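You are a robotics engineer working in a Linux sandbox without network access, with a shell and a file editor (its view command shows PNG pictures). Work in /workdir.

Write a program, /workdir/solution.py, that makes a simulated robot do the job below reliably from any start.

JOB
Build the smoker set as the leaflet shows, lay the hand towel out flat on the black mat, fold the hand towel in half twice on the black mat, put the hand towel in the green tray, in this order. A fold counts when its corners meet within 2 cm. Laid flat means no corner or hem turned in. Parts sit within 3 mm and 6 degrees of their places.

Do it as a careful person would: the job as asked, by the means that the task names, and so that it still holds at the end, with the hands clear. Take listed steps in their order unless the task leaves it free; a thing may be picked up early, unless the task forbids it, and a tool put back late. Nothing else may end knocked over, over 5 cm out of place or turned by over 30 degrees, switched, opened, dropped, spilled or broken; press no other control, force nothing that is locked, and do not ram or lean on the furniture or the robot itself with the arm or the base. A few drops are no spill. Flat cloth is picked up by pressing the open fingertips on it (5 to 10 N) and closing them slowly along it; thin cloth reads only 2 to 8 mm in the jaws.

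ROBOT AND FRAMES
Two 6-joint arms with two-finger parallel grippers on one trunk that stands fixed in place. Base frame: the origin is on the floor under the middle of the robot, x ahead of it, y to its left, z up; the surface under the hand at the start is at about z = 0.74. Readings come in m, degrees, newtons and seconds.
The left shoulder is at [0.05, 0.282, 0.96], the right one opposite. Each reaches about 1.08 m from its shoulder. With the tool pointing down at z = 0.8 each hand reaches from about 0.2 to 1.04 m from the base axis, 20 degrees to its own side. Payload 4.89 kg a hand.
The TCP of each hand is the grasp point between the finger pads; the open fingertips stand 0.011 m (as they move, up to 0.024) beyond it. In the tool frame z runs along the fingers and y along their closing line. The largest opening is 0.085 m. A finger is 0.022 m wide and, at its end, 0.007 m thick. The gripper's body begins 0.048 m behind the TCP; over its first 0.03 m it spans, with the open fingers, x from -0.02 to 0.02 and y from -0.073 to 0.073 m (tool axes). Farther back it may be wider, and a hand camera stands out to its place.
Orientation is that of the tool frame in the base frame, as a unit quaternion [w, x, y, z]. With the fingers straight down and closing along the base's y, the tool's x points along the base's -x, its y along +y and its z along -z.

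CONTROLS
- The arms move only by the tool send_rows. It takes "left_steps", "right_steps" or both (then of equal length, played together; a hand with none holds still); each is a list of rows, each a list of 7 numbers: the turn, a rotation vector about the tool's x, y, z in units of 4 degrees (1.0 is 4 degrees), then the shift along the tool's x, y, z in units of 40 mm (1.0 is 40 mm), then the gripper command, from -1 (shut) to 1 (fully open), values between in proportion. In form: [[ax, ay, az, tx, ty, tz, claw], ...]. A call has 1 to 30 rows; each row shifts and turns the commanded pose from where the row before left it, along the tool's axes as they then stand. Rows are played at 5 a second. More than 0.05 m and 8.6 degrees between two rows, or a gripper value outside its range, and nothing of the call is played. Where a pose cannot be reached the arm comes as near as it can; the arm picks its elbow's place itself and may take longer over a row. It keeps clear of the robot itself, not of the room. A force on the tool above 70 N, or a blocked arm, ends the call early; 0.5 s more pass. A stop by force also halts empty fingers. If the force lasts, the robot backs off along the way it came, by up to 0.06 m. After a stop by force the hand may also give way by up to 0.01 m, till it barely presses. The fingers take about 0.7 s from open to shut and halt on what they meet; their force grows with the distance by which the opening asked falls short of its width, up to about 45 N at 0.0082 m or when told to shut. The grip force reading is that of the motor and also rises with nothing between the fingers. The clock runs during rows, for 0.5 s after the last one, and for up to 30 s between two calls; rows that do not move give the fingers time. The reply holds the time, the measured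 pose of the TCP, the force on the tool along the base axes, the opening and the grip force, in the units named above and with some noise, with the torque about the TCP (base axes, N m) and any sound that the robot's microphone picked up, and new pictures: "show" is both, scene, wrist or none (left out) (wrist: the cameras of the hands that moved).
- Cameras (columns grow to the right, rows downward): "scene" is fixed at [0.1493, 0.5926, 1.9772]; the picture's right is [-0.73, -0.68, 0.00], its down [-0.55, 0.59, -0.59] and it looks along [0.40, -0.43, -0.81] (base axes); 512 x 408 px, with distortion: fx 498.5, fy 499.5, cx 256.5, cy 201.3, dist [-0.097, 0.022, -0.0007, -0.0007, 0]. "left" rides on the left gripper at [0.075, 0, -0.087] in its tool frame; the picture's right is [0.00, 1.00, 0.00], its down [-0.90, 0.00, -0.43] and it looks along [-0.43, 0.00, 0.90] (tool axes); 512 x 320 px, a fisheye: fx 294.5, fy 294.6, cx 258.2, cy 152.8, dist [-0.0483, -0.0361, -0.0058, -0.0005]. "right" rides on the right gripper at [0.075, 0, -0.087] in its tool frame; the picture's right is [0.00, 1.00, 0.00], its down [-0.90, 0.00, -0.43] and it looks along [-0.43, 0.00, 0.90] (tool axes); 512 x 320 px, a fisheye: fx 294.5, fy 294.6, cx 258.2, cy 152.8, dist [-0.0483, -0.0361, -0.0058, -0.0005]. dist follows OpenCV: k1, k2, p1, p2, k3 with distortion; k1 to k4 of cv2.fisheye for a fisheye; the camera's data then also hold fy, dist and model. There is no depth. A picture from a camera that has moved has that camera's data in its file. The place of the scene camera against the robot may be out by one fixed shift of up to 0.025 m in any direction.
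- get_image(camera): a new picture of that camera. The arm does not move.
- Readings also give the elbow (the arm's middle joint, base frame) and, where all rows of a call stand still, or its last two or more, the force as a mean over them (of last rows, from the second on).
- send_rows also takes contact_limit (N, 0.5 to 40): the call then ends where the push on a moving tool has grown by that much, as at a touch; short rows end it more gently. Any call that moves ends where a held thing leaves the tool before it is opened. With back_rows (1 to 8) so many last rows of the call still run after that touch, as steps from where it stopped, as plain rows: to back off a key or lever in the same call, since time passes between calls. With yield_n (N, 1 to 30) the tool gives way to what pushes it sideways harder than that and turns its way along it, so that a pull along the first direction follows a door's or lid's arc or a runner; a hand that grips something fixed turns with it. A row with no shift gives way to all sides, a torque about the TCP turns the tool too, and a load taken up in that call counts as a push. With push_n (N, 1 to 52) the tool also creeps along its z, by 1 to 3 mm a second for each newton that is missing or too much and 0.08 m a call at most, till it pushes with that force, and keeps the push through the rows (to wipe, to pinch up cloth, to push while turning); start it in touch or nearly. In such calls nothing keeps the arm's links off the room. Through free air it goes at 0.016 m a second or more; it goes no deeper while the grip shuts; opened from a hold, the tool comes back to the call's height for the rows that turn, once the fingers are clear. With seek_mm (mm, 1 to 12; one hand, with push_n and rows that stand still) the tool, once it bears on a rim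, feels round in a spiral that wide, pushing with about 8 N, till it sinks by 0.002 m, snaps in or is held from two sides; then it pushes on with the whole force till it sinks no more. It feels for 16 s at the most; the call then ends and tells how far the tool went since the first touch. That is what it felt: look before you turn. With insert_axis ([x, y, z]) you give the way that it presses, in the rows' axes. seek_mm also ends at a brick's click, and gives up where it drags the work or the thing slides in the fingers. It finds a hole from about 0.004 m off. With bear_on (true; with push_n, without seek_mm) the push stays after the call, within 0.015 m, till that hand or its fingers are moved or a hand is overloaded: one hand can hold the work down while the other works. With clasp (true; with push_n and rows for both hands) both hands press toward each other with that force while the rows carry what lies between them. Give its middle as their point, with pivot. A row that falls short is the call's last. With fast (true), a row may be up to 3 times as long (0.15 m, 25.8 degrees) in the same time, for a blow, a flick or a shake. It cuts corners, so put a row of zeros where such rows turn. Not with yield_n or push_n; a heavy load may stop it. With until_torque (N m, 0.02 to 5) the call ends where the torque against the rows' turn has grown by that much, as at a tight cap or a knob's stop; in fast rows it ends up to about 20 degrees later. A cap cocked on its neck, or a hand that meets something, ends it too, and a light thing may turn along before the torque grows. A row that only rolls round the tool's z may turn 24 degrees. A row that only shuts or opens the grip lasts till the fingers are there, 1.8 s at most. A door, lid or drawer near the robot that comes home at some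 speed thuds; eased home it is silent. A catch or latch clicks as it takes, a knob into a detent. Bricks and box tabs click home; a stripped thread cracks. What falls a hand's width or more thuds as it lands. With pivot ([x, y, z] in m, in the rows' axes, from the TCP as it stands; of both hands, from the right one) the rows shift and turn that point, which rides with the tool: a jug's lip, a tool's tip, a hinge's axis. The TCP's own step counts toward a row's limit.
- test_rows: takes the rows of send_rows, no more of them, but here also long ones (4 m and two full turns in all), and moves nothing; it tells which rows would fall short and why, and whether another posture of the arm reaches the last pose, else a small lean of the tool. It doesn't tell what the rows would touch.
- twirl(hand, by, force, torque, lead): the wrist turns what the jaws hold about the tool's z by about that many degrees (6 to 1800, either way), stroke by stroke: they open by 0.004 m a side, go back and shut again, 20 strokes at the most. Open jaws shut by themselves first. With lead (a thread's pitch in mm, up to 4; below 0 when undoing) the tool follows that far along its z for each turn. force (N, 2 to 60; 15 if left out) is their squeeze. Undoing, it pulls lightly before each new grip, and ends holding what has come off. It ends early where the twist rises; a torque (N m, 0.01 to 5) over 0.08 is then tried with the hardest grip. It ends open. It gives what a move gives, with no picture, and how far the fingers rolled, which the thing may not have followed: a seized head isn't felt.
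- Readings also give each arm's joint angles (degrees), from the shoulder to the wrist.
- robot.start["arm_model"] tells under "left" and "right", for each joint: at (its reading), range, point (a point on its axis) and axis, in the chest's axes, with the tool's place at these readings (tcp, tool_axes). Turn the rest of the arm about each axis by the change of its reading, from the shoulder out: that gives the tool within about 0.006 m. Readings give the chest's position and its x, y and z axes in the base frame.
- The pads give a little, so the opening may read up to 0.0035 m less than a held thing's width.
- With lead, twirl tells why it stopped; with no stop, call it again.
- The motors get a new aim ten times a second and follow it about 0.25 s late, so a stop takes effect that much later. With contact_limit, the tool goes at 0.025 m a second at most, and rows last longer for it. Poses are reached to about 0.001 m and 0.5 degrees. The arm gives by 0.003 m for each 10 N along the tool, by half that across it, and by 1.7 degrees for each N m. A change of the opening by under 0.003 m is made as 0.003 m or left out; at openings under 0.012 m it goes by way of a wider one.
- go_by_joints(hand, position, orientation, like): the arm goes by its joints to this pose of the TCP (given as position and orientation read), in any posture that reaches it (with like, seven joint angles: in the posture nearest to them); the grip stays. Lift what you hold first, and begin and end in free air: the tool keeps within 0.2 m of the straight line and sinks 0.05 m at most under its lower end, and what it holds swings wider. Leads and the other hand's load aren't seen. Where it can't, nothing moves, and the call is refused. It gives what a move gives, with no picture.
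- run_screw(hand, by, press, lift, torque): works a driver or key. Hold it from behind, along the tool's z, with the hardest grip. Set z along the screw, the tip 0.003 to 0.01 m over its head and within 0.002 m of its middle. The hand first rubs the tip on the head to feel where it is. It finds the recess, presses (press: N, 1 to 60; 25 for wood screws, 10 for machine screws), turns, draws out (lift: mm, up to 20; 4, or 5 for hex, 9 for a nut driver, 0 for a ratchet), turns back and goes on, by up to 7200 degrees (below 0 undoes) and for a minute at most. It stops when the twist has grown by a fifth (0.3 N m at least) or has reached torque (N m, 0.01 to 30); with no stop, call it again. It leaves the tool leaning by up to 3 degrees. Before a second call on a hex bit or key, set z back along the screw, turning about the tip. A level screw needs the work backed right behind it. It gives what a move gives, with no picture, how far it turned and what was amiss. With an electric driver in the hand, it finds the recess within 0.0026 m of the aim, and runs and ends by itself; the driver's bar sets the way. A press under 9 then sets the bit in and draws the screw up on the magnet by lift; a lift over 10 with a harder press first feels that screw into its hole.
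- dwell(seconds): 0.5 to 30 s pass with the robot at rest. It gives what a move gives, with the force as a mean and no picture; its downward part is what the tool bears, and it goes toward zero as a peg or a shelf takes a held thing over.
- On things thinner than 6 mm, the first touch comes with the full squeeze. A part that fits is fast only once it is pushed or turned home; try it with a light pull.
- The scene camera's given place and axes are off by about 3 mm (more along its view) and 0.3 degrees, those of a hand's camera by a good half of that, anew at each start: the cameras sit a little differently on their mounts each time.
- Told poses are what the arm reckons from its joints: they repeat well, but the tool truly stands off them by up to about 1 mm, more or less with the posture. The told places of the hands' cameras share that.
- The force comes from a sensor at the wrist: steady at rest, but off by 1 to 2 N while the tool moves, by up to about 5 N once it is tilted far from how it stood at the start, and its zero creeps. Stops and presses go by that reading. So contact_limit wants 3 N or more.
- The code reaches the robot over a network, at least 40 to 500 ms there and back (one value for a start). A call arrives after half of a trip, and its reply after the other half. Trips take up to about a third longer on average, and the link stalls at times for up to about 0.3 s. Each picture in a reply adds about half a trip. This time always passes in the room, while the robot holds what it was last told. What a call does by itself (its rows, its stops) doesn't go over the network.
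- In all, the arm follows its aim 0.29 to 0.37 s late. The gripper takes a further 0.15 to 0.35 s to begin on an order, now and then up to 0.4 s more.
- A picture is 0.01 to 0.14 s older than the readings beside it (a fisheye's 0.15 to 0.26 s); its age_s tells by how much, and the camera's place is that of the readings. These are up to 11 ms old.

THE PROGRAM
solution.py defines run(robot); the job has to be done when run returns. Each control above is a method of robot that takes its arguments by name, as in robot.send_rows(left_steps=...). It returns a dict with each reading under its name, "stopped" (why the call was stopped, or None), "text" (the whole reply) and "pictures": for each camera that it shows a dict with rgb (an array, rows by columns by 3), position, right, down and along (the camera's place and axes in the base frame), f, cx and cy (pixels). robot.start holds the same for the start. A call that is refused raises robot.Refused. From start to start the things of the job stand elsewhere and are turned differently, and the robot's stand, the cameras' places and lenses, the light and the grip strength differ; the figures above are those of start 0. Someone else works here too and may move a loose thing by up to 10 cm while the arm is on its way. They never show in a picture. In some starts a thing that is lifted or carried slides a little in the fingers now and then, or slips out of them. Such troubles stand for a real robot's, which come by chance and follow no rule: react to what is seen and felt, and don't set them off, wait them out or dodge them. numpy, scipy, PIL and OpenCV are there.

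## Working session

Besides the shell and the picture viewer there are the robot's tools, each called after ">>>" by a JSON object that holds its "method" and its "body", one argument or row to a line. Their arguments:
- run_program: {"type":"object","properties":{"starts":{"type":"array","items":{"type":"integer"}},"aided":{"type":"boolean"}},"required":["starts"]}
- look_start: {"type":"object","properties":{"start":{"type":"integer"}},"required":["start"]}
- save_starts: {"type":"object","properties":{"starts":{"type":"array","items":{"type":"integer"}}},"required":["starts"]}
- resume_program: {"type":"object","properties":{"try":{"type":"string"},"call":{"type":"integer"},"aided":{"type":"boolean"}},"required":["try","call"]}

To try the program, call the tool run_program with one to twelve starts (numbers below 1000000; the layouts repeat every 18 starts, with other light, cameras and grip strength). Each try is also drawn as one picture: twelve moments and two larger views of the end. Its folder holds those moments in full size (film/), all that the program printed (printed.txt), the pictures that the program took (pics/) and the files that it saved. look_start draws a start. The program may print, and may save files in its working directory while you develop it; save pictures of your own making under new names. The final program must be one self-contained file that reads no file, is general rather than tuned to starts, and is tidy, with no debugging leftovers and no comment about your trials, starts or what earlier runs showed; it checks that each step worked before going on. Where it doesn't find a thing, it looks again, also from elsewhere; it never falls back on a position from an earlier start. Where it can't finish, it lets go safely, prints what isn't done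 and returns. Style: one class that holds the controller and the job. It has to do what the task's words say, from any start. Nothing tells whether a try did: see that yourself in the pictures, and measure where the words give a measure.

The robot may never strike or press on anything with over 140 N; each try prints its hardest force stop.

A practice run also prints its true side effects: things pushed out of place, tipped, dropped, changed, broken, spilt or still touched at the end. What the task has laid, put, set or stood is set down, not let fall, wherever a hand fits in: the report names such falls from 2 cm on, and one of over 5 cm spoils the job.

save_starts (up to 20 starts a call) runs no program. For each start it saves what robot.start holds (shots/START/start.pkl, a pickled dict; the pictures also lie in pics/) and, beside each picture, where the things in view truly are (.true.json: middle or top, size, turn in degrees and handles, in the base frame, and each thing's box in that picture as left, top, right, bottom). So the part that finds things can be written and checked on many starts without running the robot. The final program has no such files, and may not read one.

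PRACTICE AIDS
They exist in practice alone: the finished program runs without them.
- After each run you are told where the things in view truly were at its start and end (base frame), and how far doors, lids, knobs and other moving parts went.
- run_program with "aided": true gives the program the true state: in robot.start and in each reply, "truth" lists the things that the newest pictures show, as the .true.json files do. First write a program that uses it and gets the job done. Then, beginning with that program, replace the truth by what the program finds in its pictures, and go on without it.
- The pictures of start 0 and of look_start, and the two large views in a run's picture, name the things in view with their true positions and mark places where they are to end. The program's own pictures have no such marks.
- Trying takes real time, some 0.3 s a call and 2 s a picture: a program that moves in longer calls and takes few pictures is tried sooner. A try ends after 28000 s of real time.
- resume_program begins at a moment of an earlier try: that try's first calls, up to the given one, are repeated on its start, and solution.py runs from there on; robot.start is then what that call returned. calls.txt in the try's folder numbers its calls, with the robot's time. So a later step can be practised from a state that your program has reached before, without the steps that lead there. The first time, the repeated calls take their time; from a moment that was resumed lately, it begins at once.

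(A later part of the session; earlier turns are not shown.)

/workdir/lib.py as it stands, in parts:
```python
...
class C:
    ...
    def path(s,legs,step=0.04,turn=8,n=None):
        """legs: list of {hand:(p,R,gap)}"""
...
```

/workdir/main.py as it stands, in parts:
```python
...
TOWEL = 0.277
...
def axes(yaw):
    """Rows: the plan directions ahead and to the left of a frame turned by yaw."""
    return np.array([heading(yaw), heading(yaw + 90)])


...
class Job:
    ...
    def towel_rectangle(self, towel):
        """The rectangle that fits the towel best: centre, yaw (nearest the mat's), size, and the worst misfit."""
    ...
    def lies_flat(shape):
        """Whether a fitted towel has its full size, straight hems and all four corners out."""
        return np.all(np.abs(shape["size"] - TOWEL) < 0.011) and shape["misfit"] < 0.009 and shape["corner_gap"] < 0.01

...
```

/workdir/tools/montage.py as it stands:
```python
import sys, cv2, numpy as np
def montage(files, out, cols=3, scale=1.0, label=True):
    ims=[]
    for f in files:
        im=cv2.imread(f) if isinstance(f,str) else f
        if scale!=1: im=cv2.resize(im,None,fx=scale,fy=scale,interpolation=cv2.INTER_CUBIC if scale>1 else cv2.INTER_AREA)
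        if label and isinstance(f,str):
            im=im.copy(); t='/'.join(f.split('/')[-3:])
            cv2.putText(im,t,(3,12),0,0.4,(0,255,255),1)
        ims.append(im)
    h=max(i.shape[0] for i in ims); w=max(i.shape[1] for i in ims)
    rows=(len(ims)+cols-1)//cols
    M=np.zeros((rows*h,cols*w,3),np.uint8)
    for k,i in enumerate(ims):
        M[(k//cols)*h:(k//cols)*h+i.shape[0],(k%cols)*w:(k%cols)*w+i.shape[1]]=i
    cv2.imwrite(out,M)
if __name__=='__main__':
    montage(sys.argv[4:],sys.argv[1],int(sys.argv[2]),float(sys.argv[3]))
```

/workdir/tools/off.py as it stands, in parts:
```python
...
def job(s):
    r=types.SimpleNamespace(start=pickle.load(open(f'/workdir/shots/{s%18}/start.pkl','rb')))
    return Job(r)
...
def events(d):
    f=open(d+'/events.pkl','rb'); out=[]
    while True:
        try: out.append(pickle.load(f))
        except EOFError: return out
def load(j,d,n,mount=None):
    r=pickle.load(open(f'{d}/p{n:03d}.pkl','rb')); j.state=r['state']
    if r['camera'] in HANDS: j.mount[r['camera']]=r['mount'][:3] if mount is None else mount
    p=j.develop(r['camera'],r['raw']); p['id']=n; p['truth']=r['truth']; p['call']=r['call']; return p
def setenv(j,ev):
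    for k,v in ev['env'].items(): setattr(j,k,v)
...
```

```bash
cd /workdir; cat > tools/tsum.py <<'EOF'
import sys,itertools
sys.path.insert(0,'/workdir/tools')
from off import *
def pairs(c):
    c=np.array(c); D=np.linalg.norm(c[:,None]-c[None],axis=-1)*1000
    return D
rows={'fold1':[],'fold2':[],'tray':[]}
for d in sys.argv[1:]:
    ev=events(d); j=job(0); seq=''
    for e in ev:
        if e['tag']!='towel' or e['towel'] is None: continue
        setenv(j,e); sh=j.towel_rectangle(e['towel']); tr=e['truth'].get('hand towel')
        st=e['stage']; a=e['towel']['area']/TOWEL**2
        if st in rows and tr:
            D=pairs(tr['own_corners'])
            if st=='fold1':
                m=min([(D[0,1],D[2,3]),(D[1,2],D[3,0])],key=max)
            else: m=(D.max(),)
            rows[st].append((str(e['v']),d.split('start')[1],e['pics'],np.round(m).astype(int).tolist(),np.round(sh['size']*1000).astype(int).tolist(),round(sh['misfit']*1000),round((tr['top_z']-.74)*1000)))
            seq+=' %s:%d'%(st[0]+st[-1],max(m))
        else:
            seq+=' %s%.0f%s'%({'lay':'L','drag':'D','trail':'T',None:'-'}.get(st,'?'),100*(tr['lies_open'] if tr else a),'*' if j.lies_flat(sh) else '')
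    print(d.split('/')[-1],seq,'t',ev[-1]['t'])
for k,v in rows.items():
    print(k)
    last=None
    for r in sorted(v,key=lambda r:r[0]):
        if r[0]!=last: print(' ',r[0]); last=r[0]
        print('    ',*r[1:])
EOF
python3 tools/tsum.py runs/010_start*/
```

```text
  -41 T35 T42 T45 L100* f1:18 L57 L100* f1:19 f2:29 ty:31 -29 T47 T42 L54 L100* f1:29 f2:183 t 1099.3
  -39 L40 D68 L100* f1:35 L53 L51 T42 L43 L61 L58 L57 T40 L40 L69 L100* t 895.3
  -36 D56 L58 T46 T49 L100 L100* f1:17 f2:29 ty:43 -24 T31 L34 L60 L100* f1:16 f2:27 ty:51 t 1559.0
  -37 D77 L98 L100* f1:21 f2:24 ty:28 -27 T27 T51 L68 L100* f1:14 f2:24 ty:51 -26 T18 L18 T37 L42 L47 L47 L100* L100* f1:20 f2:27 ty:36 t 1144.2
  -40 D79 L89 L100* f1:22 f2:179 f2:179 T49 L49 L49 T65 L97 L100* f1:14 f2:39 ty:46 -23 T35 T38 L43 L89 L100* t 1083.3
  -35 D37 D63 T38 L65 L65 L65 L65 L65 T63 L100* f1:18 f2:165 f2:165 L49 L99* L100* f1:9 f2:155 f2:155 L43 L46 L77 L100* f1:15 f2:27 ty:31 t 1105.0
  -35 T42 L67 L67 L45 T54 L84 L100* f1:15 f2:29 ty:29 -25 T32 L46 T41 L72 L100* f1:15 f2:18 ty:48 t 978.9
  -36 D72 L77 L100* f1:13 f2:21 ty:44 -24 T35 L66 L99* f1:25 L57 L55 L55 T43 T48 T44 T66 L71 L99* f1:18 f2:22 ty:35 t 1177.2
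  -36 D38 D39 T46 L95 L100* f1:22 f2:28 ty:44 -25 T38 L37 T49 T43 L58 L95 L100* t 1328.4
  -41 T42 L98 L99* f1:275 f1:274 f1:9 f2:22 ty:31 -27 T31 L30 L62 L24 L24 T42 L81 L100* f1:29 f2:35 ty:39 t 1059.0
  -36 T44 L61 L67 L100* f1:275 f1:16 f2:141 f2:141 L81 L100* f1:28 f2:28 ty:45 -28 T50 L74 L96 L96 L97 L97 L100* t 901.2
  -38 T43 L44 L43 T48 L48 L100* f1:17 f2:26 ty:47 -26 T33 L69 L100* f1:25 f2:148 f2:148 L75 L99* t 945.7
fold1
  {'bite': (0.023, 0.006, 0.5), 'short': 0.028}
     0/ [141, 142] [29, 27] [146, 277] 3 22
     14/ [77, 78] [22, 22] [138, 276] 3 24
     14/ [158, 159] [13, 21] [130, 277] 5 25
     15/ [77, 78] [12, 23] [142, 278] 4 24
     2/ [85, 86] [15, 15] [135, 276] 4 26
     2/ [122, 123] [12, 16] [136, 277] 2 23
     3/ [99, 100] [11, 25] [139, 277] 7 24
     3/ [139, 140] [18, 15] [135, 281] 4 20
     5/ [107, 108] [7, 9] [138, 283] 4 17
     6/ [101, 102] [15, 29] [144, 279] 4 21
     8/ [99, 100] [18, 6] [135, 278] 4 23
  {'bite': (0.023, 0.006, 1.0), 'short': 0.024}
     0/ [94, 95] [19, 13] [134, 276] 4 27
     10/ [80, 81] [29, 36] [151, 278] 6 25
     12/ [194, 195] [17, 9] [133, 278] 3 24
     12/ [227, 228] [10, 17] [132, 277] 4 26
     14/ [110, 111] [15, 9] [130, 277] 2 23
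     16/ [98, 99] [19, 13] [133, 280] 4 24
     16/ [152, 153] [15, 15] [135, 279] 3 23
     3/ [70, 71] [12, 14] [137, 280] 2 24
     5/ [95, 96] [275, 273] [273, 280] 4 12
     5/ [101, 102] [274, 272] [272, 281] 7 13
     6/ [80, 81] [14, 17] [136, 280] 4 23
     8/ [128, 129] [25, 6] [139, 280] 4 21
  {'bite': (0.023, 0.007, 0.0), 'short': 0.033}
     0/ [108, 109] [19, 18] [135, 278] 4 31
     15/ [109, 110] [15, 6] [140, 278] 4 23
     16/ [123, 124] [9, 9] [133, 278] 4 20
     4/ [152, 153] [12, 22] [142, 276] 3 26
     5/ [155, 156] [30, 16] [146, 282] 5 24
     6/ [74, 75] [275, 269] [269, 278] 6 11
fold2
  {'bite': (0.032, 0.007, 1.0), 'short': 0.032}
     15/ [82, 83] [179] [139, 188] 30 44
     15/ [84, 85] [179] [140, 184] 31 44
     15/ [114, 115] [40] [138, 154] 9 57
     16/ [103, 104] [165] [133, 187] 30 42
     16/ [105, 106] [165] [136, 181] 26 42
     16/ [128, 129] [155] [134, 183] 31 40
     16/ [130, 131] [155] [136, 183] 30 40
     2/ [90, 91] [29] [138, 142] 2 48
     3/ [75, 76] [22] [139, 142] 4 44
     8/ [104, 105] [26] [141, 143] 5 44
  {'bite': (0.032, 0.008, 0.0), 'short': 0.044}
     0/ [113, 114] [29] [137, 143] 3 48
     6/ [85, 86] [141] [137, 175] 26 42
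     6/ [87, 88] [141] [141, 176] 26 42
     6/ [106, 107] [29] [146, 138] 6 42
     8/ [133, 134] [149] [135, 186] 28 43
     8/ [135, 136] [149] [140, 183] 28 43
  {'bite': (0.034, 0.007, 0.5), 'short': 0.04}
     0/ [146, 147] [183] [145, 186] 32 38
     14/ [163, 164] [27] [130, 140] 4 40
     4/ [157, 158] [29] [143, 141] 5 48
  {'bite': (0.042, 0.007, 1.0), 'short': 0.042}
     12/ [199, 200] [30] [135, 142] 4 47
     12/ [232, 233] [27] [137, 144] 5 43
     14/ [82, 83] [24] [137, 142] 6 45
     14/ [115, 116] [24] [132, 142] 3 43
     16/ [157, 158] [27] [134, 148] 6 45
     2/ [127, 128] [18] [141, 138] 4 39
     3/ [144, 145] [23] [141, 145] 6 39
     5/ [112, 113] [22] [134, 147] 4 35
     5/ [160, 161] [35] [145, 145] 11 44
tray
  {'bite': (0.035, 0.01, 1.0)}
     0/ [118, 119] [31] [139, 154] 17 54
     14/ [120, 121] [51] [136, 141] 18 42
     14/ [168, 169] [36] [127, 135] 8 45
     4/ [162, 163] [45] [131, 143] 19 50
     6/ [111, 112] [45] [143, 151] 15 40
  {'bite': (0.037, 0.013, 0.0)}
     12/ [237, 238] [52] [134, 133] 10 46
     14/ [87, 88] [28] [137, 144] 9 52
     16/ [162, 163] [32] [147, 135] 12 47
     3/ [80, 81] [45] [133, 132] 10 58
     5/ [117, 118] [32] [145, 139] 9 42
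     8/ [109, 110] [47] [138, 143] 19 45
  {'bite': (0.045, 0.01, 0.5)}
     12/ [204, 205] [44] [127, 136] 13 48
     15/ [119, 120] [46] [121, 144] 22 59
     2/ [95, 96] [29] [137, 141] 18 48
     2/ [132, 133] [49] [131, 140] 11 43
     3/ [149, 150] [36] [142, 132] 10 48
     5/ [165, 166] [40] [130, 141] 9 54
```

```bash
cd /workdir; cat > tools/tcorn.py <<'EOF'
import sys,itertools
sys.path.insert(0,'/workdir/tools')
from off import *
np.set_printoptions(linewidth=200)
want=sys.argv[1].split(',')
for d in sys.argv[2:]:
    ev=events(d); j=job(0)
    for e in ev:
        if e['tag']!='towel' or e['towel'] is None or e['stage'] not in want: continue
        setenv(j,e); sh=j.towel_rectangle(e['towel']); tr=e['truth'].get('hand towel')
        c=np.array(tr['own_corners']); loc=np.c_[(c[:,:2]-sh['centre'])@axes(sh['yaw']).T,c[:,2]-.742]*1000
        D=np.linalg.norm(c[:,None]-c[None],axis=-1).max()*1000
        if e['stage']=='fold2' and D>100: continue
        if e['stage']=='fold1': loc=loc[np.lexsort((loc[:,2],loc[:,1]>0))]
        else: loc=loc[np.argsort(loc[:,2])]
        print(d.split('start')[1][:-1].rjust(2),e['pics'][0],e['stage'],*e['v'].values(),np.round(sh['size']*1000).astype(int),' '.join('(%d %d %d)'%tuple(np.round(p)) for p in loc))
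EOF
python3 tools/tcorn.py fold1 runs/010_start*/ | sort -k4; python3 tools/tcorn.py fold2,tray runs/010_start*/; python3 - <<'EOF'
import sys
sys.path.insert(0,'/workdir/tools')
from off import *
e=[e for e in events('/workdir/runs/010_start2') if e['stage']=='tray' and e['tag']=='towel'][0]
print(e['truth']['hand towel']); print(e['truth'].keys())
EOF
```

```text
14 158 fold1 (0.023, 0.006, 0.5) 0.028 [130 277] (-65 -138 5) (-69 -134 17) (-65 142 5) (-67 132 23)
 2 85 fold1 (0.023, 0.006, 0.5) 0.028 [135 276] (-66 -138 3) (-68 -131 16) (-54 137 11) (-69 140 14)
 8 99 fold1 (0.023, 0.006, 0.5) 0.028 [135 278] (-73 -138 4) (-56 -135 9) (-65 137 3) (-69 135 7)
 3 139 fold1 (0.023, 0.006, 0.5) 0.028 [135 281] (-70 -143 5) (-55 -137 13) (-67 134 3) (-63 135 17)
 2 122 fold1 (0.023, 0.006, 0.5) 0.028 [136 277] (-69 -140 5) (-70 -131 18) (-71 136 10) (-59 137 10)
14 77 fold1 (0.023, 0.006, 0.5) 0.028 [138 276] (-51 -140 3) (-70 -136 13) (-49 139 3) (-69 139 11)
 5 107 fold1 (0.023, 0.006, 0.5) 0.028 [138 283] (-64 -142 3) (-65 -140 12) (-66 135 3) (-69 134 9)
 3 99 fold1 (0.023, 0.006, 0.5) 0.028 [139 277] (-75 -135 7) (-50 -136 11) (-68 138 10) (-62 135 19)
15 77 fold1 (0.023, 0.006, 0.5) 0.028 [142 278] (-51 -137 9) (-74 -137 9) (-67 140 10) (-60 135 19)
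 6 101 fold1 (0.023, 0.006, 0.5) 0.028 [144 279] (-58 -133 9) (-71 -141 9) (-75 137 4) (-47 140 9)
 0 141 fold1 (0.023, 0.006, 0.5) 0.028 [146 277] (-76 -138 8) (-47 -139 12) (-47 139 9) (-74 139 10)
14 110 fold1 (0.023, 0.006, 1.0) 0.024 [130 277] (-66 -139 5) (-63 -131 17) (-63 140 10) (-63 141 19)
12 227 fold1 (0.023, 0.006, 1.0) 0.024 [132 277] (-71 -139 7) (-55 -137 12) (-67 138 9) (-62 138 18)
12 194 fold1 (0.023, 0.006, 1.0) 0.024 [133 278] (-70 -139 4) (-64 -137 10) (-63 140 6) (-65 134 22)
16 98 fold1 (0.023, 0.006, 1.0) 0.024 [133 280] (-71 -136 3) (-60 -135 10) (-66 138 3) (-69 133 21)
 0 94 fold1 (0.023, 0.006, 1.0) 0.024 [134 276] (-64 -134 7) (-62 -135 20) (-68 141 4) (-50 137 9)
16 152 fold1 (0.023, 0.006, 1.0) 0.024 [135 279] (-63 -136 4) (-67 -136 18) (-56 143 7) (-69 135 8)
 6 80 fold1 (0.023, 0.006, 1.0) 0.024 [136 280] (-60 -134 4) (-65 -139 19) (-63 143 5) (-69 134 15)
 3 70 fold1 (0.023, 0.006, 1.0) 0.024 [137 280] (-70 -142 7) (-58 -138 13) (-68 136 9) (-62 136 19)
 8 128 fold1 (0.023, 0.006, 1.0) 0.024 [139 280] (-50 -141 3) (-73 -136 12) (-61 136 3) (-66 135 7)
10 80 fold1 (0.023, 0.006, 1.0) 0.024 [151 278] (-76 -138 7) (-42 -127 9) (-71 141 12) (-43 140 20)
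 5 101 fold1 (0.023, 0.006, 1.0) 0.024 [272 281] (132 -138 3) (-139 -135 4) (-137 137 6) (138 136 11)
 5 95 fold1 (0.023, 0.006, 1.0) 0.024 [273 280] (134 -141 3) (-139 -135 4) (-138 137 6) (137 135 10)
16 123 fold1 (0.023, 0.007, 0.0) 0.033 [133 278] (-64 -137 8) (-66 -136 17) (-66 142 4) (-62 136 10)
 0 108 fold1 (0.023, 0.007, 0.0) 0.033 [135 278] (-62 -141 4) (-66 -131 18) (-46 139 10) (-65 138 13)
15 109 fold1 (0.023, 0.007, 0.0) 0.033 [140 278] (-65 -140 10) (-63 -137 15) (-67 138 8) (-59 135 20)
 4 152 fold1 (0.023, 0.007, 0.0) 0.033 [142 276] (-73 -138 8) (-51 -137 9) (-55 140 10) (-67 140 12)
 5 155 fold1 (0.023, 0.007, 0.0) 0.033 [146 282] (-44 -141 9) (-74 -136 12) (-69 139 4) (-55 134 9)
 6 74 fold1 (0.023, 0.007, 0.0) 0.033 [269 278] (140 -141 3) (-129 -136 6) (138 133 3) (-137 141 9)
 0 113 fold2 (0.032, 0.008, 0.0) 0.044 [137 143] (-48 68 9) (-69 68 10) (-64 66 13) (-55 45 22)
 0 118 tray (0.035, 0.01, 1.0) [139 154] (68 65 10) (62 34 11) (69 40 11) (61 51 12)
12 199 fold2 (0.042, 0.007, 1.0) 0.042 [135 142] (-60 73 3) (-65 67 17) (-59 71 19) (-68 55 25)
12 204 tray (0.045, 0.01, 0.5) [127 136] (23 63 5) (67 64 5) (46 72 9) (61 70 16)
12 232 fold2 (0.042, 0.007, 1.0) 0.042 [137 144] (-66 70 6) (-49 71 16) (-61 70 18) (-70 54 20)
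12 237 tray (0.037, 0.013, 0.0) [134 133] (82 43 5) (40 73 9) (62 61 10) (65 65 14)
14 82 fold2 (0.042, 0.007, 1.0) 0.042 [137 142] (-49 67 3) (-70 67 6) (-68 73 11) (-52 60 21)
14 87 tray (0.037, 0.013, 0.0) [137 144] (56 66 5) (51 51 6) (71 68 16) (52 60 29)
14 115 fold2 (0.042, 0.007, 1.0) 0.042 [132 142] (-64 69 4) (-65 70 10) (-63 69 16) (-65 55 24)
14 120 tray (0.035, 0.01, 1.0) [136 141] (76 58 5) (43 66 5) (26 49 5) (48 79 9)
14 163 fold2 (0.034, 0.007, 0.5) 0.04 [130 140] (-65 70 3) (-69 63 13) (-66 65 18) (-65 54 25)
14 168 tray (0.035, 0.01, 1.0) [127 135] (26 67 6) (54 63 6) (62 68 9) (47 70 18)
15 114 fold2 (0.032, 0.007, 1.0) 0.032 [138 154] (-66 74 7) (-60 72 17) (-66 36 18) (-56 72 22)
15 119 tray (0.045, 0.01, 0.5) [121 144] (33 69 5) (27 59 9) (32 45 16) (59 33 17)
16 157 fold2 (0.042, 0.007, 1.0) 0.042 [134 148] (-57 72 4) (-70 65 5) (-65 74 15) (-62 53 23)
16 162 tray (0.037, 0.013, 0.0) [147 135] (55 58 5) (62 68 9) (75 56 13) (50 72 21)
 2 90 fold2 (0.032, 0.007, 1.0) 0.032 [138 142] (-72 71 9) (-54 68 9) (-66 68 13) (-53 56 26)
 2 95 tray (0.045, 0.01, 0.5) [137 141] (55 58 5) (44 69 9) (55 57 11) (51 70 31)
 2 127 fold2 (0.042, 0.007, 1.0) 0.042 [141 138] (-70 63 9) (-58 64 9) (-65 70 10) (-70 57 21)
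 2 132 tray (0.045, 0.01, 0.5) [131 140] (17 49 4) (59 59 17) (61 62 21) (44 73 29)
 3 75 fold2 (0.032, 0.007, 1.0) 0.032 [139 142] (-68 67 6) (-61 65 16) (-55 74 17) (-69 59 21)
 3 80 tray (0.037, 0.013, 0.0) [133 132] (44 54 5) (34 72 6) (70 53 25) (56 61 29)
 3 144 fold2 (0.042, 0.007, 1.0) 0.042 [141 145] (-65 67 3) (-62 68 16) (-53 67 18) (-69 55 22)
 3 149 tray (0.045, 0.01, 0.5) [142 132] (47 59 5) (81 54 10) (69 55 21) (52 69 25)
 4 157 fold2 (0.034, 0.007, 0.5) 0.04 [143 141] (-54 71 9) (-66 74 11) (-70 52 15) (-46 68 17)
 4 162 tray (0.035, 0.01, 1.0) [131 143] (51 51 5) (35 67 8) (41 78 9) (67 42 18)
 5 112 fold2 (0.042, 0.007, 1.0) 0.042 [134 147] (-65 49 3) (-65 69 8) (-67 49 8) (-64 62 21)
 5 117 tray (0.037, 0.013, 0.0) [145 139] (45 66 5) (74 54 6) (57 58 6) (70 54 19)
 5 160 fold2 (0.042, 0.007, 1.0) 0.042 [145 145] (-70 54 3) (-70 56 9) (-56 50 9) (-41 71 13)
 5 165 tray (0.045, 0.01, 0.5) [130 141] (42 61 5) (51 66 21) (54 47 24) (61 38 32)
 6 106 fold2 (0.032, 0.008, 0.0) 0.044 [146 138] (-75 63 3) (-47 65 9) (-70 59 14) (-55 70 15)
 6 111 tray (0.035, 0.01, 1.0) [143 151] (59 73 5) (66 49 10) (56 78 12) (73 36 17)
 8 104 fold2 (0.032, 0.007, 1.0) 0.032 [141 143] (-63 66 3) (-68 64 7) (-53 73 22) (-71 55 23)
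 8 109 tray (0.037, 0.013, 0.0) [138 143] (32 59 5) (64 66 5) (75 42 14) (54 69 16)
{'name': 'hand towel', 'centre': [0.916, 0.3, 0.76], 'corners': [[0.982, 0.236, 0.758], [0.979, 0.364, 0.761], [0.833, 0.347, 0.756], [0.857, 0.245, 0.752]], 'top_z': 0.788, 'own_corners': [[0.965, 0.371, 0.773], [0.97, 0.358, 0.753], [0.97, 0.359, 0.747], [0.958, 0.369, 0.751]], 'lies_open': 0.25}
dict_keys(['slate serving board', 'copper coaster', 'small whisky glass', 'grey chilling stone', 'oak smoker top', 'steel chip basket', 'walnut smoker lid', 'red oak chip tin', 'blue almond dish', 'hand towel', 'black mat', 'tray', 'green tray', 'pink gift box inner wall', 'leaflet', 'pink gift box wall top', 'pink gift box right front ear', 'pink gift box front wall', 'red tray', 'small lemon bottle'])
```

```bash
cd /workdir; cat > tools/tfold1.py <<'EOF'
import sys,itertools
sys.path.insert(0,'/workdir/tools')
from off import *
out=[]
for d in sys.argv[1:]:
    ev=events(d); j=job(0)
    for i,e in enumerate(ev):
        if e['tag']!='release' or e['stage']!='fold1' or ev[i-1]['tag']!='pinched' or ev[i+1]['tag']!='towel': continue
        e0,e1,e3=ev[i-2],ev[i-1],ev[i+1]
        setenv(j,e0); sh=j.towel_rectangle(e0['towel'])
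        def loc(c): c=np.array(c,float); return np.c_[(c[:,:2]-sh['centre'])@axes(sh['yaw']).T,c[:,2]-.742]*1000
        C=[loc(x['truth']['hand towel']['own_corners']) for x in(e0,e1,e,e3)]
        for h,s in (('left',1),('right',-1)):
            far=np.argmax(C[0][:,0]+s*C[0][:,1]); near=np.argmax(-C[0][:,0]+s*C[0][:,1])
            t1,t2=loc([e1['tips'][h]])[0],loc([e['tips'][h]])[0]
            f=lambda p:'(%4d %4d %3d)'%tuple(np.round(p*[1,s,1]))
            out.append(' '.join([str(e['v']['bite'][2]),d.split('start')[1][:-1].rjust(2),'%3d'%e['pic'],h[0],'g%.1f'%(e['gaps'][h]*1000),'far0',f(C[0][far]),'pin',f(C[1][far]-t1),'rel',f(C[2][far]-t2),'tip %d'%t2[0],'end',f(C[3][far]-t2),'near0 %d'%C[0][near][0],'sh %d %d'%(C[2][near][0]-C[0][near][0],C[3][near][0]-C[0][near][0]),'ERR %d'%(C[3][far][0]-C[3][near][0])]))
print('\n'.join(sorted(out)))
EOF
python3 tools/tfold1.py runs/010_start*/
```

```text
Traceback (most recent call last):
  File "/workdir/tools/tfold1.py", line 8, in <module>
    if e['tag']!='release' or e['stage']!='fold1' or ev[i-1]['tag']!='pinched' or ev[i+1]['tag']!='towel': continue
                                                                                  ~~^^^^^
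IndexError: list index out of range
```

```bash
cd /workdir; sed -i 's/for i,e in enumerate(ev):/for i,e in enumerate(ev[:-1]):/' tools/tfold1.py; python3 tools/tfold1.py runs/010_start*/
```

```text
0.0  0 107 l g1.7 far0 ( 139  140   3) pin (   4   13  -6) rel (  -4   11  -7) tip -106 end (  -6   10  -6) near0 -134 sh 3 3 ERR 18
0.0  0 107 r g2.8 far0 ( 138  139   3) pin (   0   12  -4) rel (   3   12  -2) tip -106 end ( -18   13   3) near0 -138 sh 20 19 ERR -5
0.0  4 151 l g2.4 far0 ( 138  141   6) pin (   1   19  13) rel (  -7   20  12) tip -104 end ( -13   20  -5) near0 -135 sh 6 5 ERR 11
0.0  4 151 r g2.4 far0 ( 137  137  10) pin (   0   16   8) rel (  -5   16   6) tip -103 end ( -10   17  -6) near0 -140 sh 4 4 ERR 21
0.0  5 154 l g2.3 far0 ( 132  132  19) pin (  -1    7  12) rel (  -7    7  10) tip -105 end ( -11   11  -7) near0 -140 sh 9 9 ERR 14
0.0  5 154 r g1.5 far0 ( 133  142   7) pin (   1   15  -1) rel (   1   15  -5) tip -105 end (  -1   16  -7) near0 -137 sh 1 1 ERR 29
0.0  6  73 l g0.0 far0 ( 136  140   3) pin (  11    9 -11) rel (  11    8 -11) tip 129 end (  11    8 -11) near0 -141 sh 6 6 ERR 275
0.0  6  73 r g2.5 far0 ( 135  138   3) pin (   2   14  -5) rel (   2   15  -5) tip 130 end (  19   18 -26) near0 -141 sh 20 20 ERR 269
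0.0 15 108 l g3.6 far0 ( 137  139   3) pin (   1    6  -1) rel (   3    5  -2) tip -107 end ( -15   11   4) near0 -137 sh 9 7 ERR 8
0.0 15 108 r g2.5 far0 ( 138  140   5) pin (   1   14  13) rel (  -6   14  10) tip -107 end ( -17   12  -2) near0 -136 sh 13 10 ERR 1
0.0 16 122 l g3.1 far0 ( 137  139  10) pin (   0   15  14) rel (  -8   14  12) tip -104 end ( -23   12  -5) near0 -140 sh 8 7 ERR 3
0.0 16 122 r g3.1 far0 ( 137  139   3) pin (   0   16   3) rel (  -6   12   9) tip -104 end ( -19   17   1) near0 -138 sh 17 16 ERR -1
0.5  0 140 l g1.7 far0 ( 136  139   3) pin (   1   16   5) rel (  -1   16   2) tip -109 end (  -1   17  -7) near0 -140 sh 2 2 ERR 26
0.5  0 140 r g2.5 far0 ( 138  140   3) pin (   8   15  -4) rel (   6   17   0) tip -110 end (   0   17  -4) near0 -140 sh 1 0 ERR 28
0.5  2  84 l g1.6 far0 ( 132  139   8) pin (   0   16  -3) rel (  -2   17  -4) tip -111 end ( -12   13  -5) near0 -139 sh 1 1 ERR 14
0.5  2  84 r g2.9 far0 ( 137  137   3) pin (   1   12  -4) rel (   3   12  -2) tip -110 end ( -18   13   1) near0 -141 sh 14 14 ERR -2
0.5  2 121 l g2.4 far0 ( 134  140   6) pin (  -1   16  10) rel (  -7   16   9) tip -110 end ( -13   13  -5) near0 -140 sh 5 4 ERR 11
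0.5  2 121 r g2.4 far0 ( 132  138   3) pin (   3   16  -6) rel (   6   13  -3) tip -109 end ( -27    9   3) near0 -143 sh 8 8 ERR -1
0.5  3  98 l g3.5 far0 ( 133  140   3) pin (   2   13  -6) rel (   7   11  -3) tip -109 end ( -17   15 -10) near0 -138 sh 7 6 ERR 5
0.5  3  98 r g0.0 far0 ( 136  140   3) pin (   0   15  -2) rel (  -3   13  -5) tip -109 end ( -10   11  -4) near0 -141 sh 2 -2 ERR 24
0.5  3 138 l g2.9 far0 ( 136  139   3) pin (   2   13  -5) rel (   4   12  -3) tip -109 end ( -17   14   1) near0 -138 sh 8 8 ERR 4
0.5  3 138 r g2.0 far0 ( 135  139   3) pin (   1   14  -3) rel (   1   16  -1) tip -109 end ( -15    9  -3) near0 -140 sh 0 0 ERR 15
0.5  5 106 l g4.2 far0 ( 138  136  11) pin (   0    5  19) rel ( -10    4  15) tip -108 end ( -27   12  -6) near0 -136 sh 4 4 ERR -2
0.5  5 106 r g3.0 far0 ( 132  138   3) pin (   1    8  11) rel (  -5    7  10) tip -108 end ( -24   13  -3) near0 -139 sh 8 8 ERR -1
0.5  6 100 l g1.3 far0 ( 135  139   3) pin (   0   15  -1) rel (   0   15  -7) tip -110 end (  -1   16  -8) near0 -142 sh 3 3 ERR 28
0.5  6 100 r g2.5 far0 ( 134  137  13) pin (   0    5  13) rel (  -7    5  11) tip -110 end ( -12   11  -7) near0 -140 sh 4 4 ERR 13
0.5  8  98 l g2.9 far0 ( 137  137   7) pin (   0   13   9) rel (  -6   14   7) tip -109 end ( -26   10 -10) near0 -140 sh 10 10 ERR -4
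0.5  8  98 r g2.3 far0 ( 131  141   6) pin (   0   16   8) rel (  -4   16   7) tip -110 end ( -14   14  -6) near0 -142 sh 0 0 ERR 17
0.5 14  76 l g2.3 far0 ( 136  139   3) pin (   0   18  -3) rel (   0   18   3) tip -109 end ( -41   17  -6) near0 -135 sh 8 5 ERR -20
0.5 14  76 r g4.1 far0 ( 139  139   3) pin (   1   17  -2) rel (   2   18  -1) tip -108 end ( -41   13  -5) near0 -136 sh 5 4 ERR -18
0.5 14 157 l g2.3 far0 ( 137  137   3) pin (   2   13  -4) rel (   3   13   2) tip -106 end ( -29   11   6) near0 -140 sh 7 6 ERR -1
0.5 14 157 r g3.5 far0 ( 139  140   4) pin (   1   17  -2) rel (   2   18  -1) tip -107 end ( -29   10   0) near0 -136 sh 5 3 ERR -4
0.5 15  76 l g1.4 far0 ( 133  140   3) pin (   4   10  -7) rel (  11   10   0) tip -110 end ( -15   14   2) near0 -137 sh 5 4 ERR 7
0.5 15  76 r g1.4 far0 ( 138  139   3) pin (   0   16  -1) rel (   1   16  -6) tip -110 end (  -4   14  -7) near0 -139 sh 2 1 ERR 22
1.0  0  93 l g1.1 far0 ( 135  141   4) pin (   1   17  -2) rel (   0   16  -7) tip -114 end (  -6   13  -7) near0 -136 sh 0 -1 ERR 17
1.0  0  93 r g2.5 far0 ( 135  137   4) pin (   1   15  -4) rel (   3   15  -1) tip -114 end ( -15   17 -10) near0 -140 sh 9 8 ERR 1
1.0  3  69 l g1.5 far0 ( 137  138   3) pin (   2   10  -7) rel (   9    7  -1) tip -115 end ( -16   12   4) near0 -134 sh 0 -2 ERR 6
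1.0  3  69 r g2.0 far0 ( 137  139   5) pin (  -1   16   2) rel (   1   15  -1) tip -116 end ( -10   14  -3) near0 -139 sh 1 1 ERR 11
1.0  5  94 l g2.3 far0 ( 138  136   5) pin (   0   12   2) rel (   0   12   3) tip 115 end (  19   13 -20) near0 -141 sh 0 0 ERR 275
1.0  5  94 r g0.0 far0 ( 133  143   3) pin (  17   15 -11) rel (  17   15 -10) tip 116 end (  17   15 -10) near0 -140 sh 0 0 ERR 273
1.0  5 100 l g2.7 far0 ( 137  135  10) pin (   0    3  12) rel (   0    3  12) tip 112 end (  24   14 -19) near0 -138 sh 0 0 ERR 275
1.0  5 100 r g0.0 far0 ( 134  141   3) pin (  18   12 -10) rel (  19   11 -10) tip 113 end (  19   12 -10) near0 -139 sh 0 0 ERR 271
1.0  6  79 l g3.5 far0 ( 138  133   3) pin (   2    9  -2) rel (   2    9  -1) tip -110 end ( -30    8   0) near0 -137 sh 2 1 ERR -5
1.0  6  79 r g4.0 far0 ( 140  141   3) pin (   1   20   1) rel (   0   20   2) tip -110 end ( -25   19   4) near0 -129 sh 0 0 ERR -5
1.0  8 127 l g2.3 far0 ( 135  137   3) pin (   1   10  -8) rel (   4   11  -7) tip -114 end ( -28   11  -9) near0 -141 sh 2 2 ERR -4
1.0  8 127 r g2.3 far0 ( 137  141   3) pin (   1   15  -6) rel (   4   14  -4) tip -115 end ( -39   13  -3) near0 -137 sh 6 6 ERR -23
1.0 10  79 l g3.5 far0 ( 138  142   3) pin (   1   17  -7) rel (   7   13  -6) tip -93 end ( -12   17 -10) near0 -135 sh 2 2 ERR 27
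1.0 10  79 r g0.0 far0 ( 138  138   3) pin (   0   10  -6) rel ( -12    5 -48) tip -93 end ( -12    5 -48) near0 -141 sh 1 1 ERR 34
1.0 12 193 l g3.6 far0 ( 137  140   3) pin (   2   16  -3) rel (   3   15  -2) tip -114 end ( -20   12   7) near0 -134 sh 3 1 ERR -1
1.0 12 193 r g2.7 far0 ( 138  137   5) pin (  -1   15   9) rel (  -8   15   9) tip -113 end ( -19   14  -5) near0 -139 sh 2 1 ERR 5
1.0 12 226 l g2.7 far0 ( 138  141   3) pin (   2   19  -3) rel (   0   19   1) tip -113 end ( -16   15   2) near0 -137 sh 4 2 ERR 4
1.0 12 226 r g2.4 far0 ( 136  137   3) pin (   0   15  -4) rel (   0   16  -2) tip -113 end ( -11   13  -4) near0 -140 sh 0 0 ERR 15
1.0 14 109 l g3.5 far0 ( 139  140   3) pin (   1   10   9) rel (  -5    7   9) tip -112 end ( -19   18   2) near0 -135 sh 5 2 ERR 0
1.0 14 109 r g3.5 far0 ( 138  137   3) pin (   1   14  -5) rel (   4   14  -3) tip -113 end ( -19   10   1) near0 -140 sh 5 5 ERR 2
1.0 16  97 l g2.4 far0 ( 134  140   3) pin (   2   14  -6) rel (   6   12  -5) tip -113 end ( -26   11   5) near0 -141 sh 4 4 ERR -2
1.0 16  97 r g3.1 far0 ( 135  138   8) pin (   0   15   4) rel (  -8   11  10) tip -112 end ( -17   16  -6) near0 -142 sh 2 2 ERR 10
1.0 16 151 l g2.4 far0 ( 137  142   3) pin (  -3   17  -2) rel (  -8    4  -6) tip -113 end ( -35    8  -9) near0 -138 sh 2 3 ERR -13
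1.0 16 151 r g4.8 far0 ( 138  138   5) pin (   1   17  -6) rel (   0   18   3) tip -113 end ( -27   20   3) near0 -139 sh 3 2 ERR -3
```

```bash
cd /workdir; python3 -c "import mujoco" 2>&1 | tail -1; cat tools/tv.py; cat tools/montage.py; cat > tools/raw.py <<'EOF'
import sys
sys.path.insert(0,'/workdir/tools')
from off import *
# raw.py out cols scale run:pic,pic ...
out,cols,sc=sys.argv[1],int(sys.argv[2]),float(sys.argv[3]); ims=[]
for a in sys.argv[4:]:
    d,ns=a.split(':')
    for n in ns.split(','):
        r=pickle.load(open(f'/workdir/runs/{d}/p{int(n):03d}.pkl','rb')); im=cv2.resize(np.asarray(r['raw']['rgb'])[...,::-1].copy(),None,fx=sc,fy=sc,interpolation=cv2.INTER_CUBIC)
        cv2.putText(im,f'{d.split("start")[-1]}:{n}',(4,16),0,0.55,(0,255,255),2); ims.append(im)
h=max(i.shape[0] for i in ims); w=max(i.shape[1] for i in ims)
S=np.zeros((h*(-(-len(ims)//cols)),w*cols,3),np.uint8)
for k,i in enumerate(ims): S[k//cols*h:k//cols*h+i.shape[0],k%cols*w:k%cols*w+i.shape[1]]=i
cv2.imwrite(out,S)
EOF
python3 tools/raw.py /tmp/a.png 3 1 010_start14:107,108,109,110,112,113,114,115,117,118,119,120
```

```text
import sys; sys.path.insert(0,'/workdir/tools')
from off import *
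# usage: out dir:pic,pic dir:pic ...   crops round the towel
out=sys.argv[1]; ims=[]
for a in sys.argv[2:]:
    d,ns=a.split(':'); d='runs/'+d; j=job(0)
    for n in ns.split(','):
        r=pickle.load(open(f'{d}/p{int(n):03d}.pkl','rb')); p=load(j,d,int(n)); t=r['truth'].get('hand towel')
        im=np.asarray(r['raw']['rgb'])[...,::-1].copy()
        if t:
            c=project(p,np.array(t['centre'])); h=int(max(60,np.abs(project(p,np.array(t['corners']))-c).max()+20))
            M=np.array([[150/h,0,150-c[0]*150/h],[0,150/h,150-c[1]*150/h]]); im=cv2.warpAffine(im,M,(300,300),flags=cv2.INTER_CUBIC)
            for i,q in enumerate(project(p,np.array(t['own_corners']))): cv2.circle(im,tuple((M@[*q,1]).round().astype(int).tolist()),2,[(0,0,255),(0,200,0),(255,0,0),(255,0,255)][i],-1)
        else: im=cv2.resize(im,(300,300))
        cv2.putText(im,d[5:]+' %s'%n,(3,14),0,0.45,(0,255,255),1); ims.append(im)
C=min(5,len(ims)); ims+=[np.zeros_like(ims[0])]*(-len(ims)%C)
cv2.imwrite(out,np.vstack([np.hstack(ims[i:i+C]) for i in range(0,len(ims),C)]))
import sys, cv2, numpy as np
def montage(files, out, cols=3, scale=1.0, label=True):
    ims=[]
    for f in files:
        im=cv2.imread(f) if isinstance(f,str) else f
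        if scale!=1: im=cv2.resize(im,None,fx=scale,fy=scale,interpolation=cv2.INTER_CUBIC if scale>1 else cv2.INTER_AREA)
        if label and isinstance(f,str):
            im=im.copy(); t='/'.join(f.split('/')[-3:])
            cv2.putText(im,t,(3,12),0,0.4,(0,255,255),1)
        ims.append(im)
    h=max(i.shape[0] for i in ims); w=max(i.shape[1] for i in ims)
    rows=(len(ims)+cols-1)//cols
    M=np.zeros((rows*h,cols*w,3),np.uint8)
    for k,i in enumerate(ims):
        M[(k//cols)*h:(k//cols)*h+i.shape[0],(k%cols)*w:(k%cols)*w+i.shape[1]]=i
    cv2.imwrite(out,M)
if __name__=='__main__':
    montage(sys.argv[4:],sys.argv[1],int(sys.argv[2]),float(sys.argv[3]))
```

View /tmp/a.png

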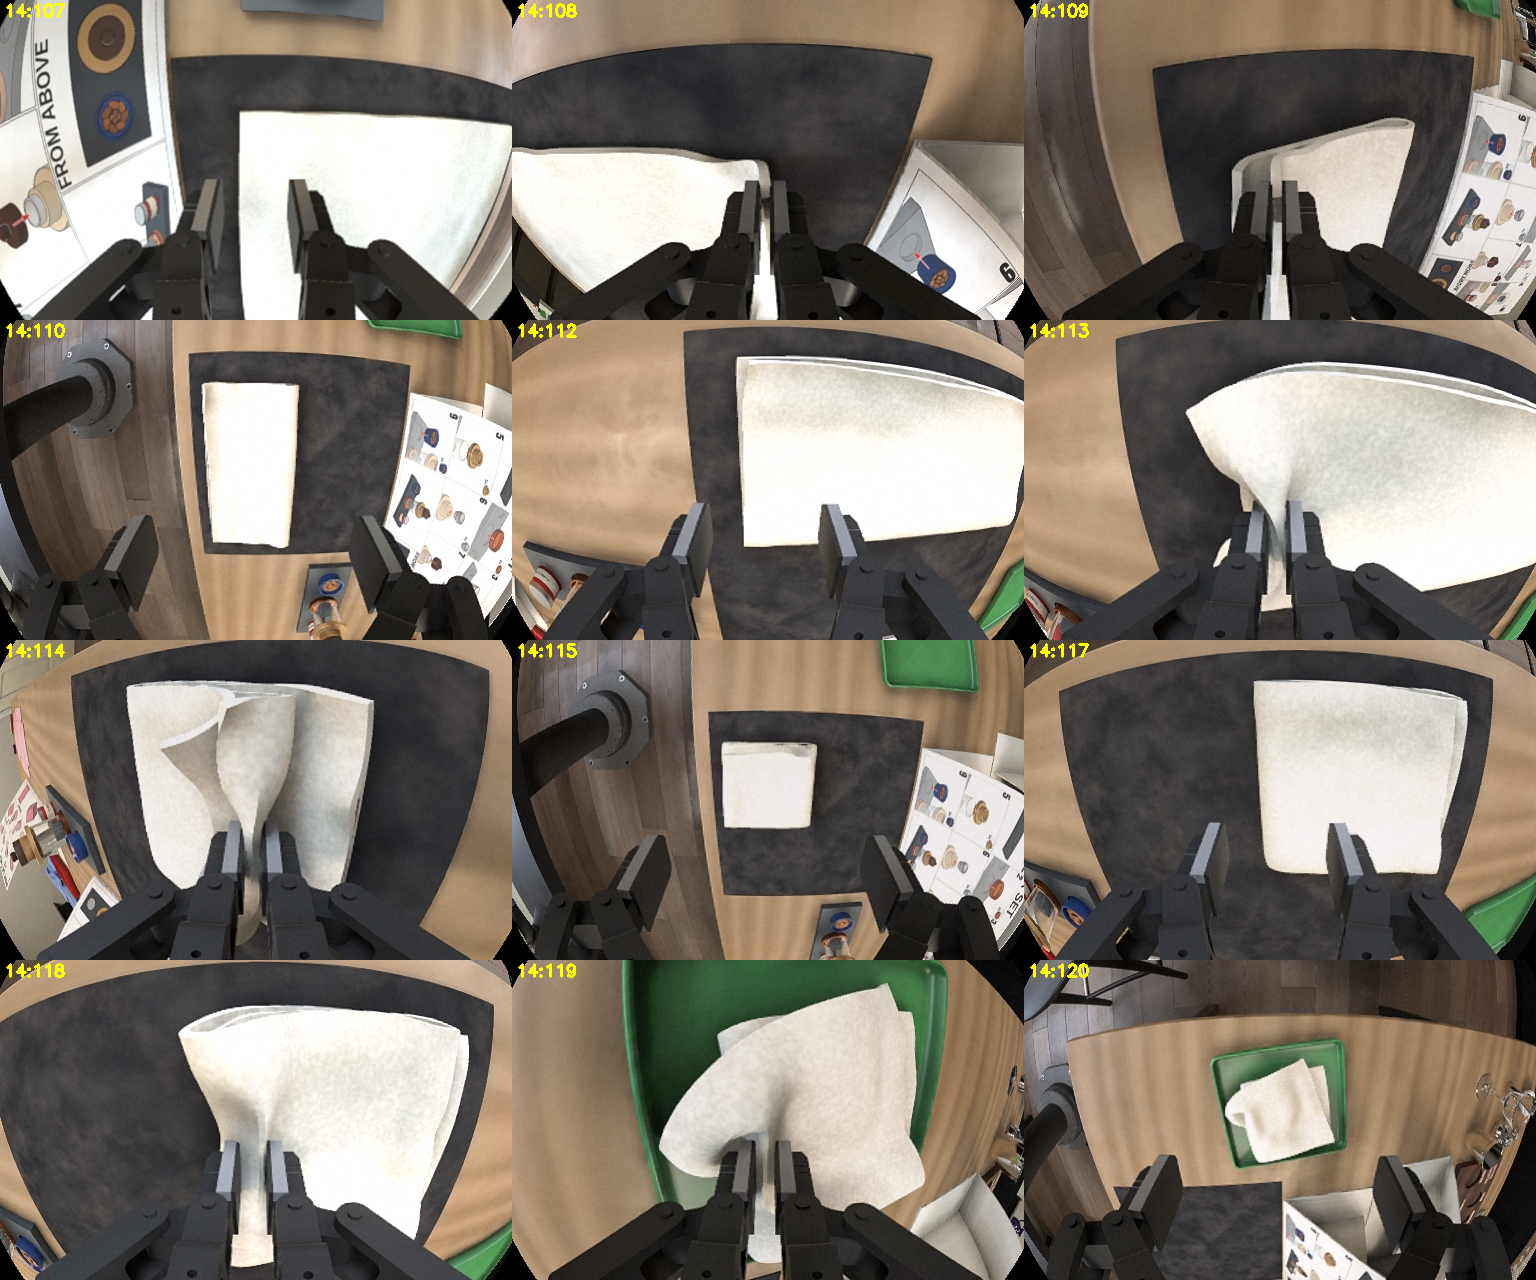

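```bash
cd /workdir
for s in 12 4; do echo == $s; grep -E "^(DEPTH|SLIDE|PLAN|SITS|MEASURE) dish" runs/010_start$s/log.txt | cut -c1-190 | head -14; done; echo; grep -hE "^(DEPTH|SLIDE|PLAN|SITS) tin" runs/010_start0/log.txt | cut -c1-150
```

```text
== 12
PLAN dish [(-20, 0.1), (-149, 0.1)]
MEASURE dish pic [61] True [0.7543, -0.5005, 0.74, 0.0] moved [3.3, 0.3, 0.0] 0.63 TRUE ([0.753, -0.5], 0.74, -118.0, 0)
PLAN dish [(-20, 0.1), (-149, 0.1)]
DEPTH dish [0.0, 0.0] 17.81 7.0 [0.6, 0.7, 0.7] [-0.13, 0.14, 0.01]
SLIDE dish -1.5 0.61 0.61
DEPTH dish [0.0, 0.0] 17.8 7.0 [0.2, 0.2, 0.6] [-0.05, 0.1, 0.01]
SLIDE dish -1.5 0.6 0.6
DEPTH dish [0.0, 0.0] 18.01 7.0 [1.4, 0.6, 1.2] [-0.1, 0.25, 0.01]
SLIDE dish -1.0 0.57 0.57
DEPTH dish [-0.0, 0.0] 17.8 7.0 [0.4, 0.3, 0.2] [-0.04, 0.11, -0.01]
SLIDE dish -0.5 0.58 0.58
DEPTH dish [-0.0, -0.0] 17.6 7.0 [0.8, 0.7, -0.3] [-0.1, 0.12, 0.0]
SLIDE dish -1.5 0.6 0.6
DEPTH dish [0.0, 0.0] 0.0 0.0 [0.3, -0.1, 0.7] [0.0, 0.02, 0.02]
== 4
PLAN dish [(0, 0.0), (-50, 0.0)]
MEASURE dish pic [64] True [0.8976, -0.2958, 0.74, 0.0] moved [0.9, 0.4, 0.0] 0.66 TRUE ([0.896, -0.296], 0.74, 30.0, 0)
PLAN dish [(0, 0.0), (-50, 0.0)]
DEPTH dish [0.0, 0.0] 6.56 7.0 [-0.4, 0.4, 1.5] [-0.04, -0.06, 0.0]
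SLIDE dish -0.5 0.45 0.45
DEPTH dish [0.0, 0.0] 6.36 7.0 [-0.5, -0.3, 1.1] [0.01, -0.1, 0.0]
SLIDE dish -1.5 0.46 0.46
DEPTH dish [0.0, 0.0] 6.76 7.0 [-0.3, -0.1, 1.3] [0.04, -0.07, 0.0]
SLIDE dish -0.5 0.47 0.47
DEPTH dish [-0.0, 0.0] 6.36 7.0 [-0.2, 0.2, 0.9] [0.0, -0.03, 0.01]
SLIDE dish 1.5 0.46 0.46
DEPTH dish [-0.0, -0.0] 6.16 7.0 [-0.7, 0.0, 0.2] [0.02, -0.07, 0.01]
SLIDE dish -1.5 0.47 0.47
DEPTH dish [0.0, 0.0] 0.4 0.0 [0.2, 0.7, 0.8] [-0.08, 0.0, 0.0]

PLAN tin [(-170, 0.0), (91, 0.0)]
PLAN tin [(-121, 0.0), (61, 0.0)]
DEPTH tin [0.0, 0.0] 0.2 7.0 [-1.2, -0.2, 1.7] [0.0, -0.1, 0.01]
SITS tin [-0.15, -1.35, -1.25] -4.55
PLAN tin [(56, 0.0), (61, 0.0)]
DEPTH tin [0.0, 0.0] -0.1 7.0 [-0.7, 0.4, 1.7] [-0.07, -0.04, 0.0]
SITS tin [2.5, 0.13, -1.25] -0.48
PLAN tin [(60, 0.0), (60, 0.0)]
DEPTH tin [0.0, 0.0] -1.25 7.0 [-0.6, 0.7, 1.3] [-0.1, -0.11, 0.02]
SITS tin [-1.06, -1.3, -1.0] 4.3
PLAN tin [(65, 0.0), (61, 0.0)]
DEPTH tin [0.0, 0.0] 5.9 7.0 [-1.8, 0.2, 1.5] [0.02, 0.0, 0.01]
SLIDE tin -0.5 0.4 0.4
DEPTH tin [0.0, 0.0] 6.8 7.0 [-0.6, 0.0, 1.2] [0.0, -0.05, 0.01]
SLIDE tin -1.0 0.39 0.39
DEPTH tin [0.0, 0.0] 6.1 7.0 [-1.6, -0.3, 1.5] [-0.03, -0.05, 0.0]
SLIDE tin -2.0 0.41 0.41
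DEPTH tin [-0.0, 0.0] -0.1 7.0 [-1.0, -0.1, 1.3] [0.02, -0.12, 0.01]
SITS tin [0.18, -0.86, -1.75] -0.25
```

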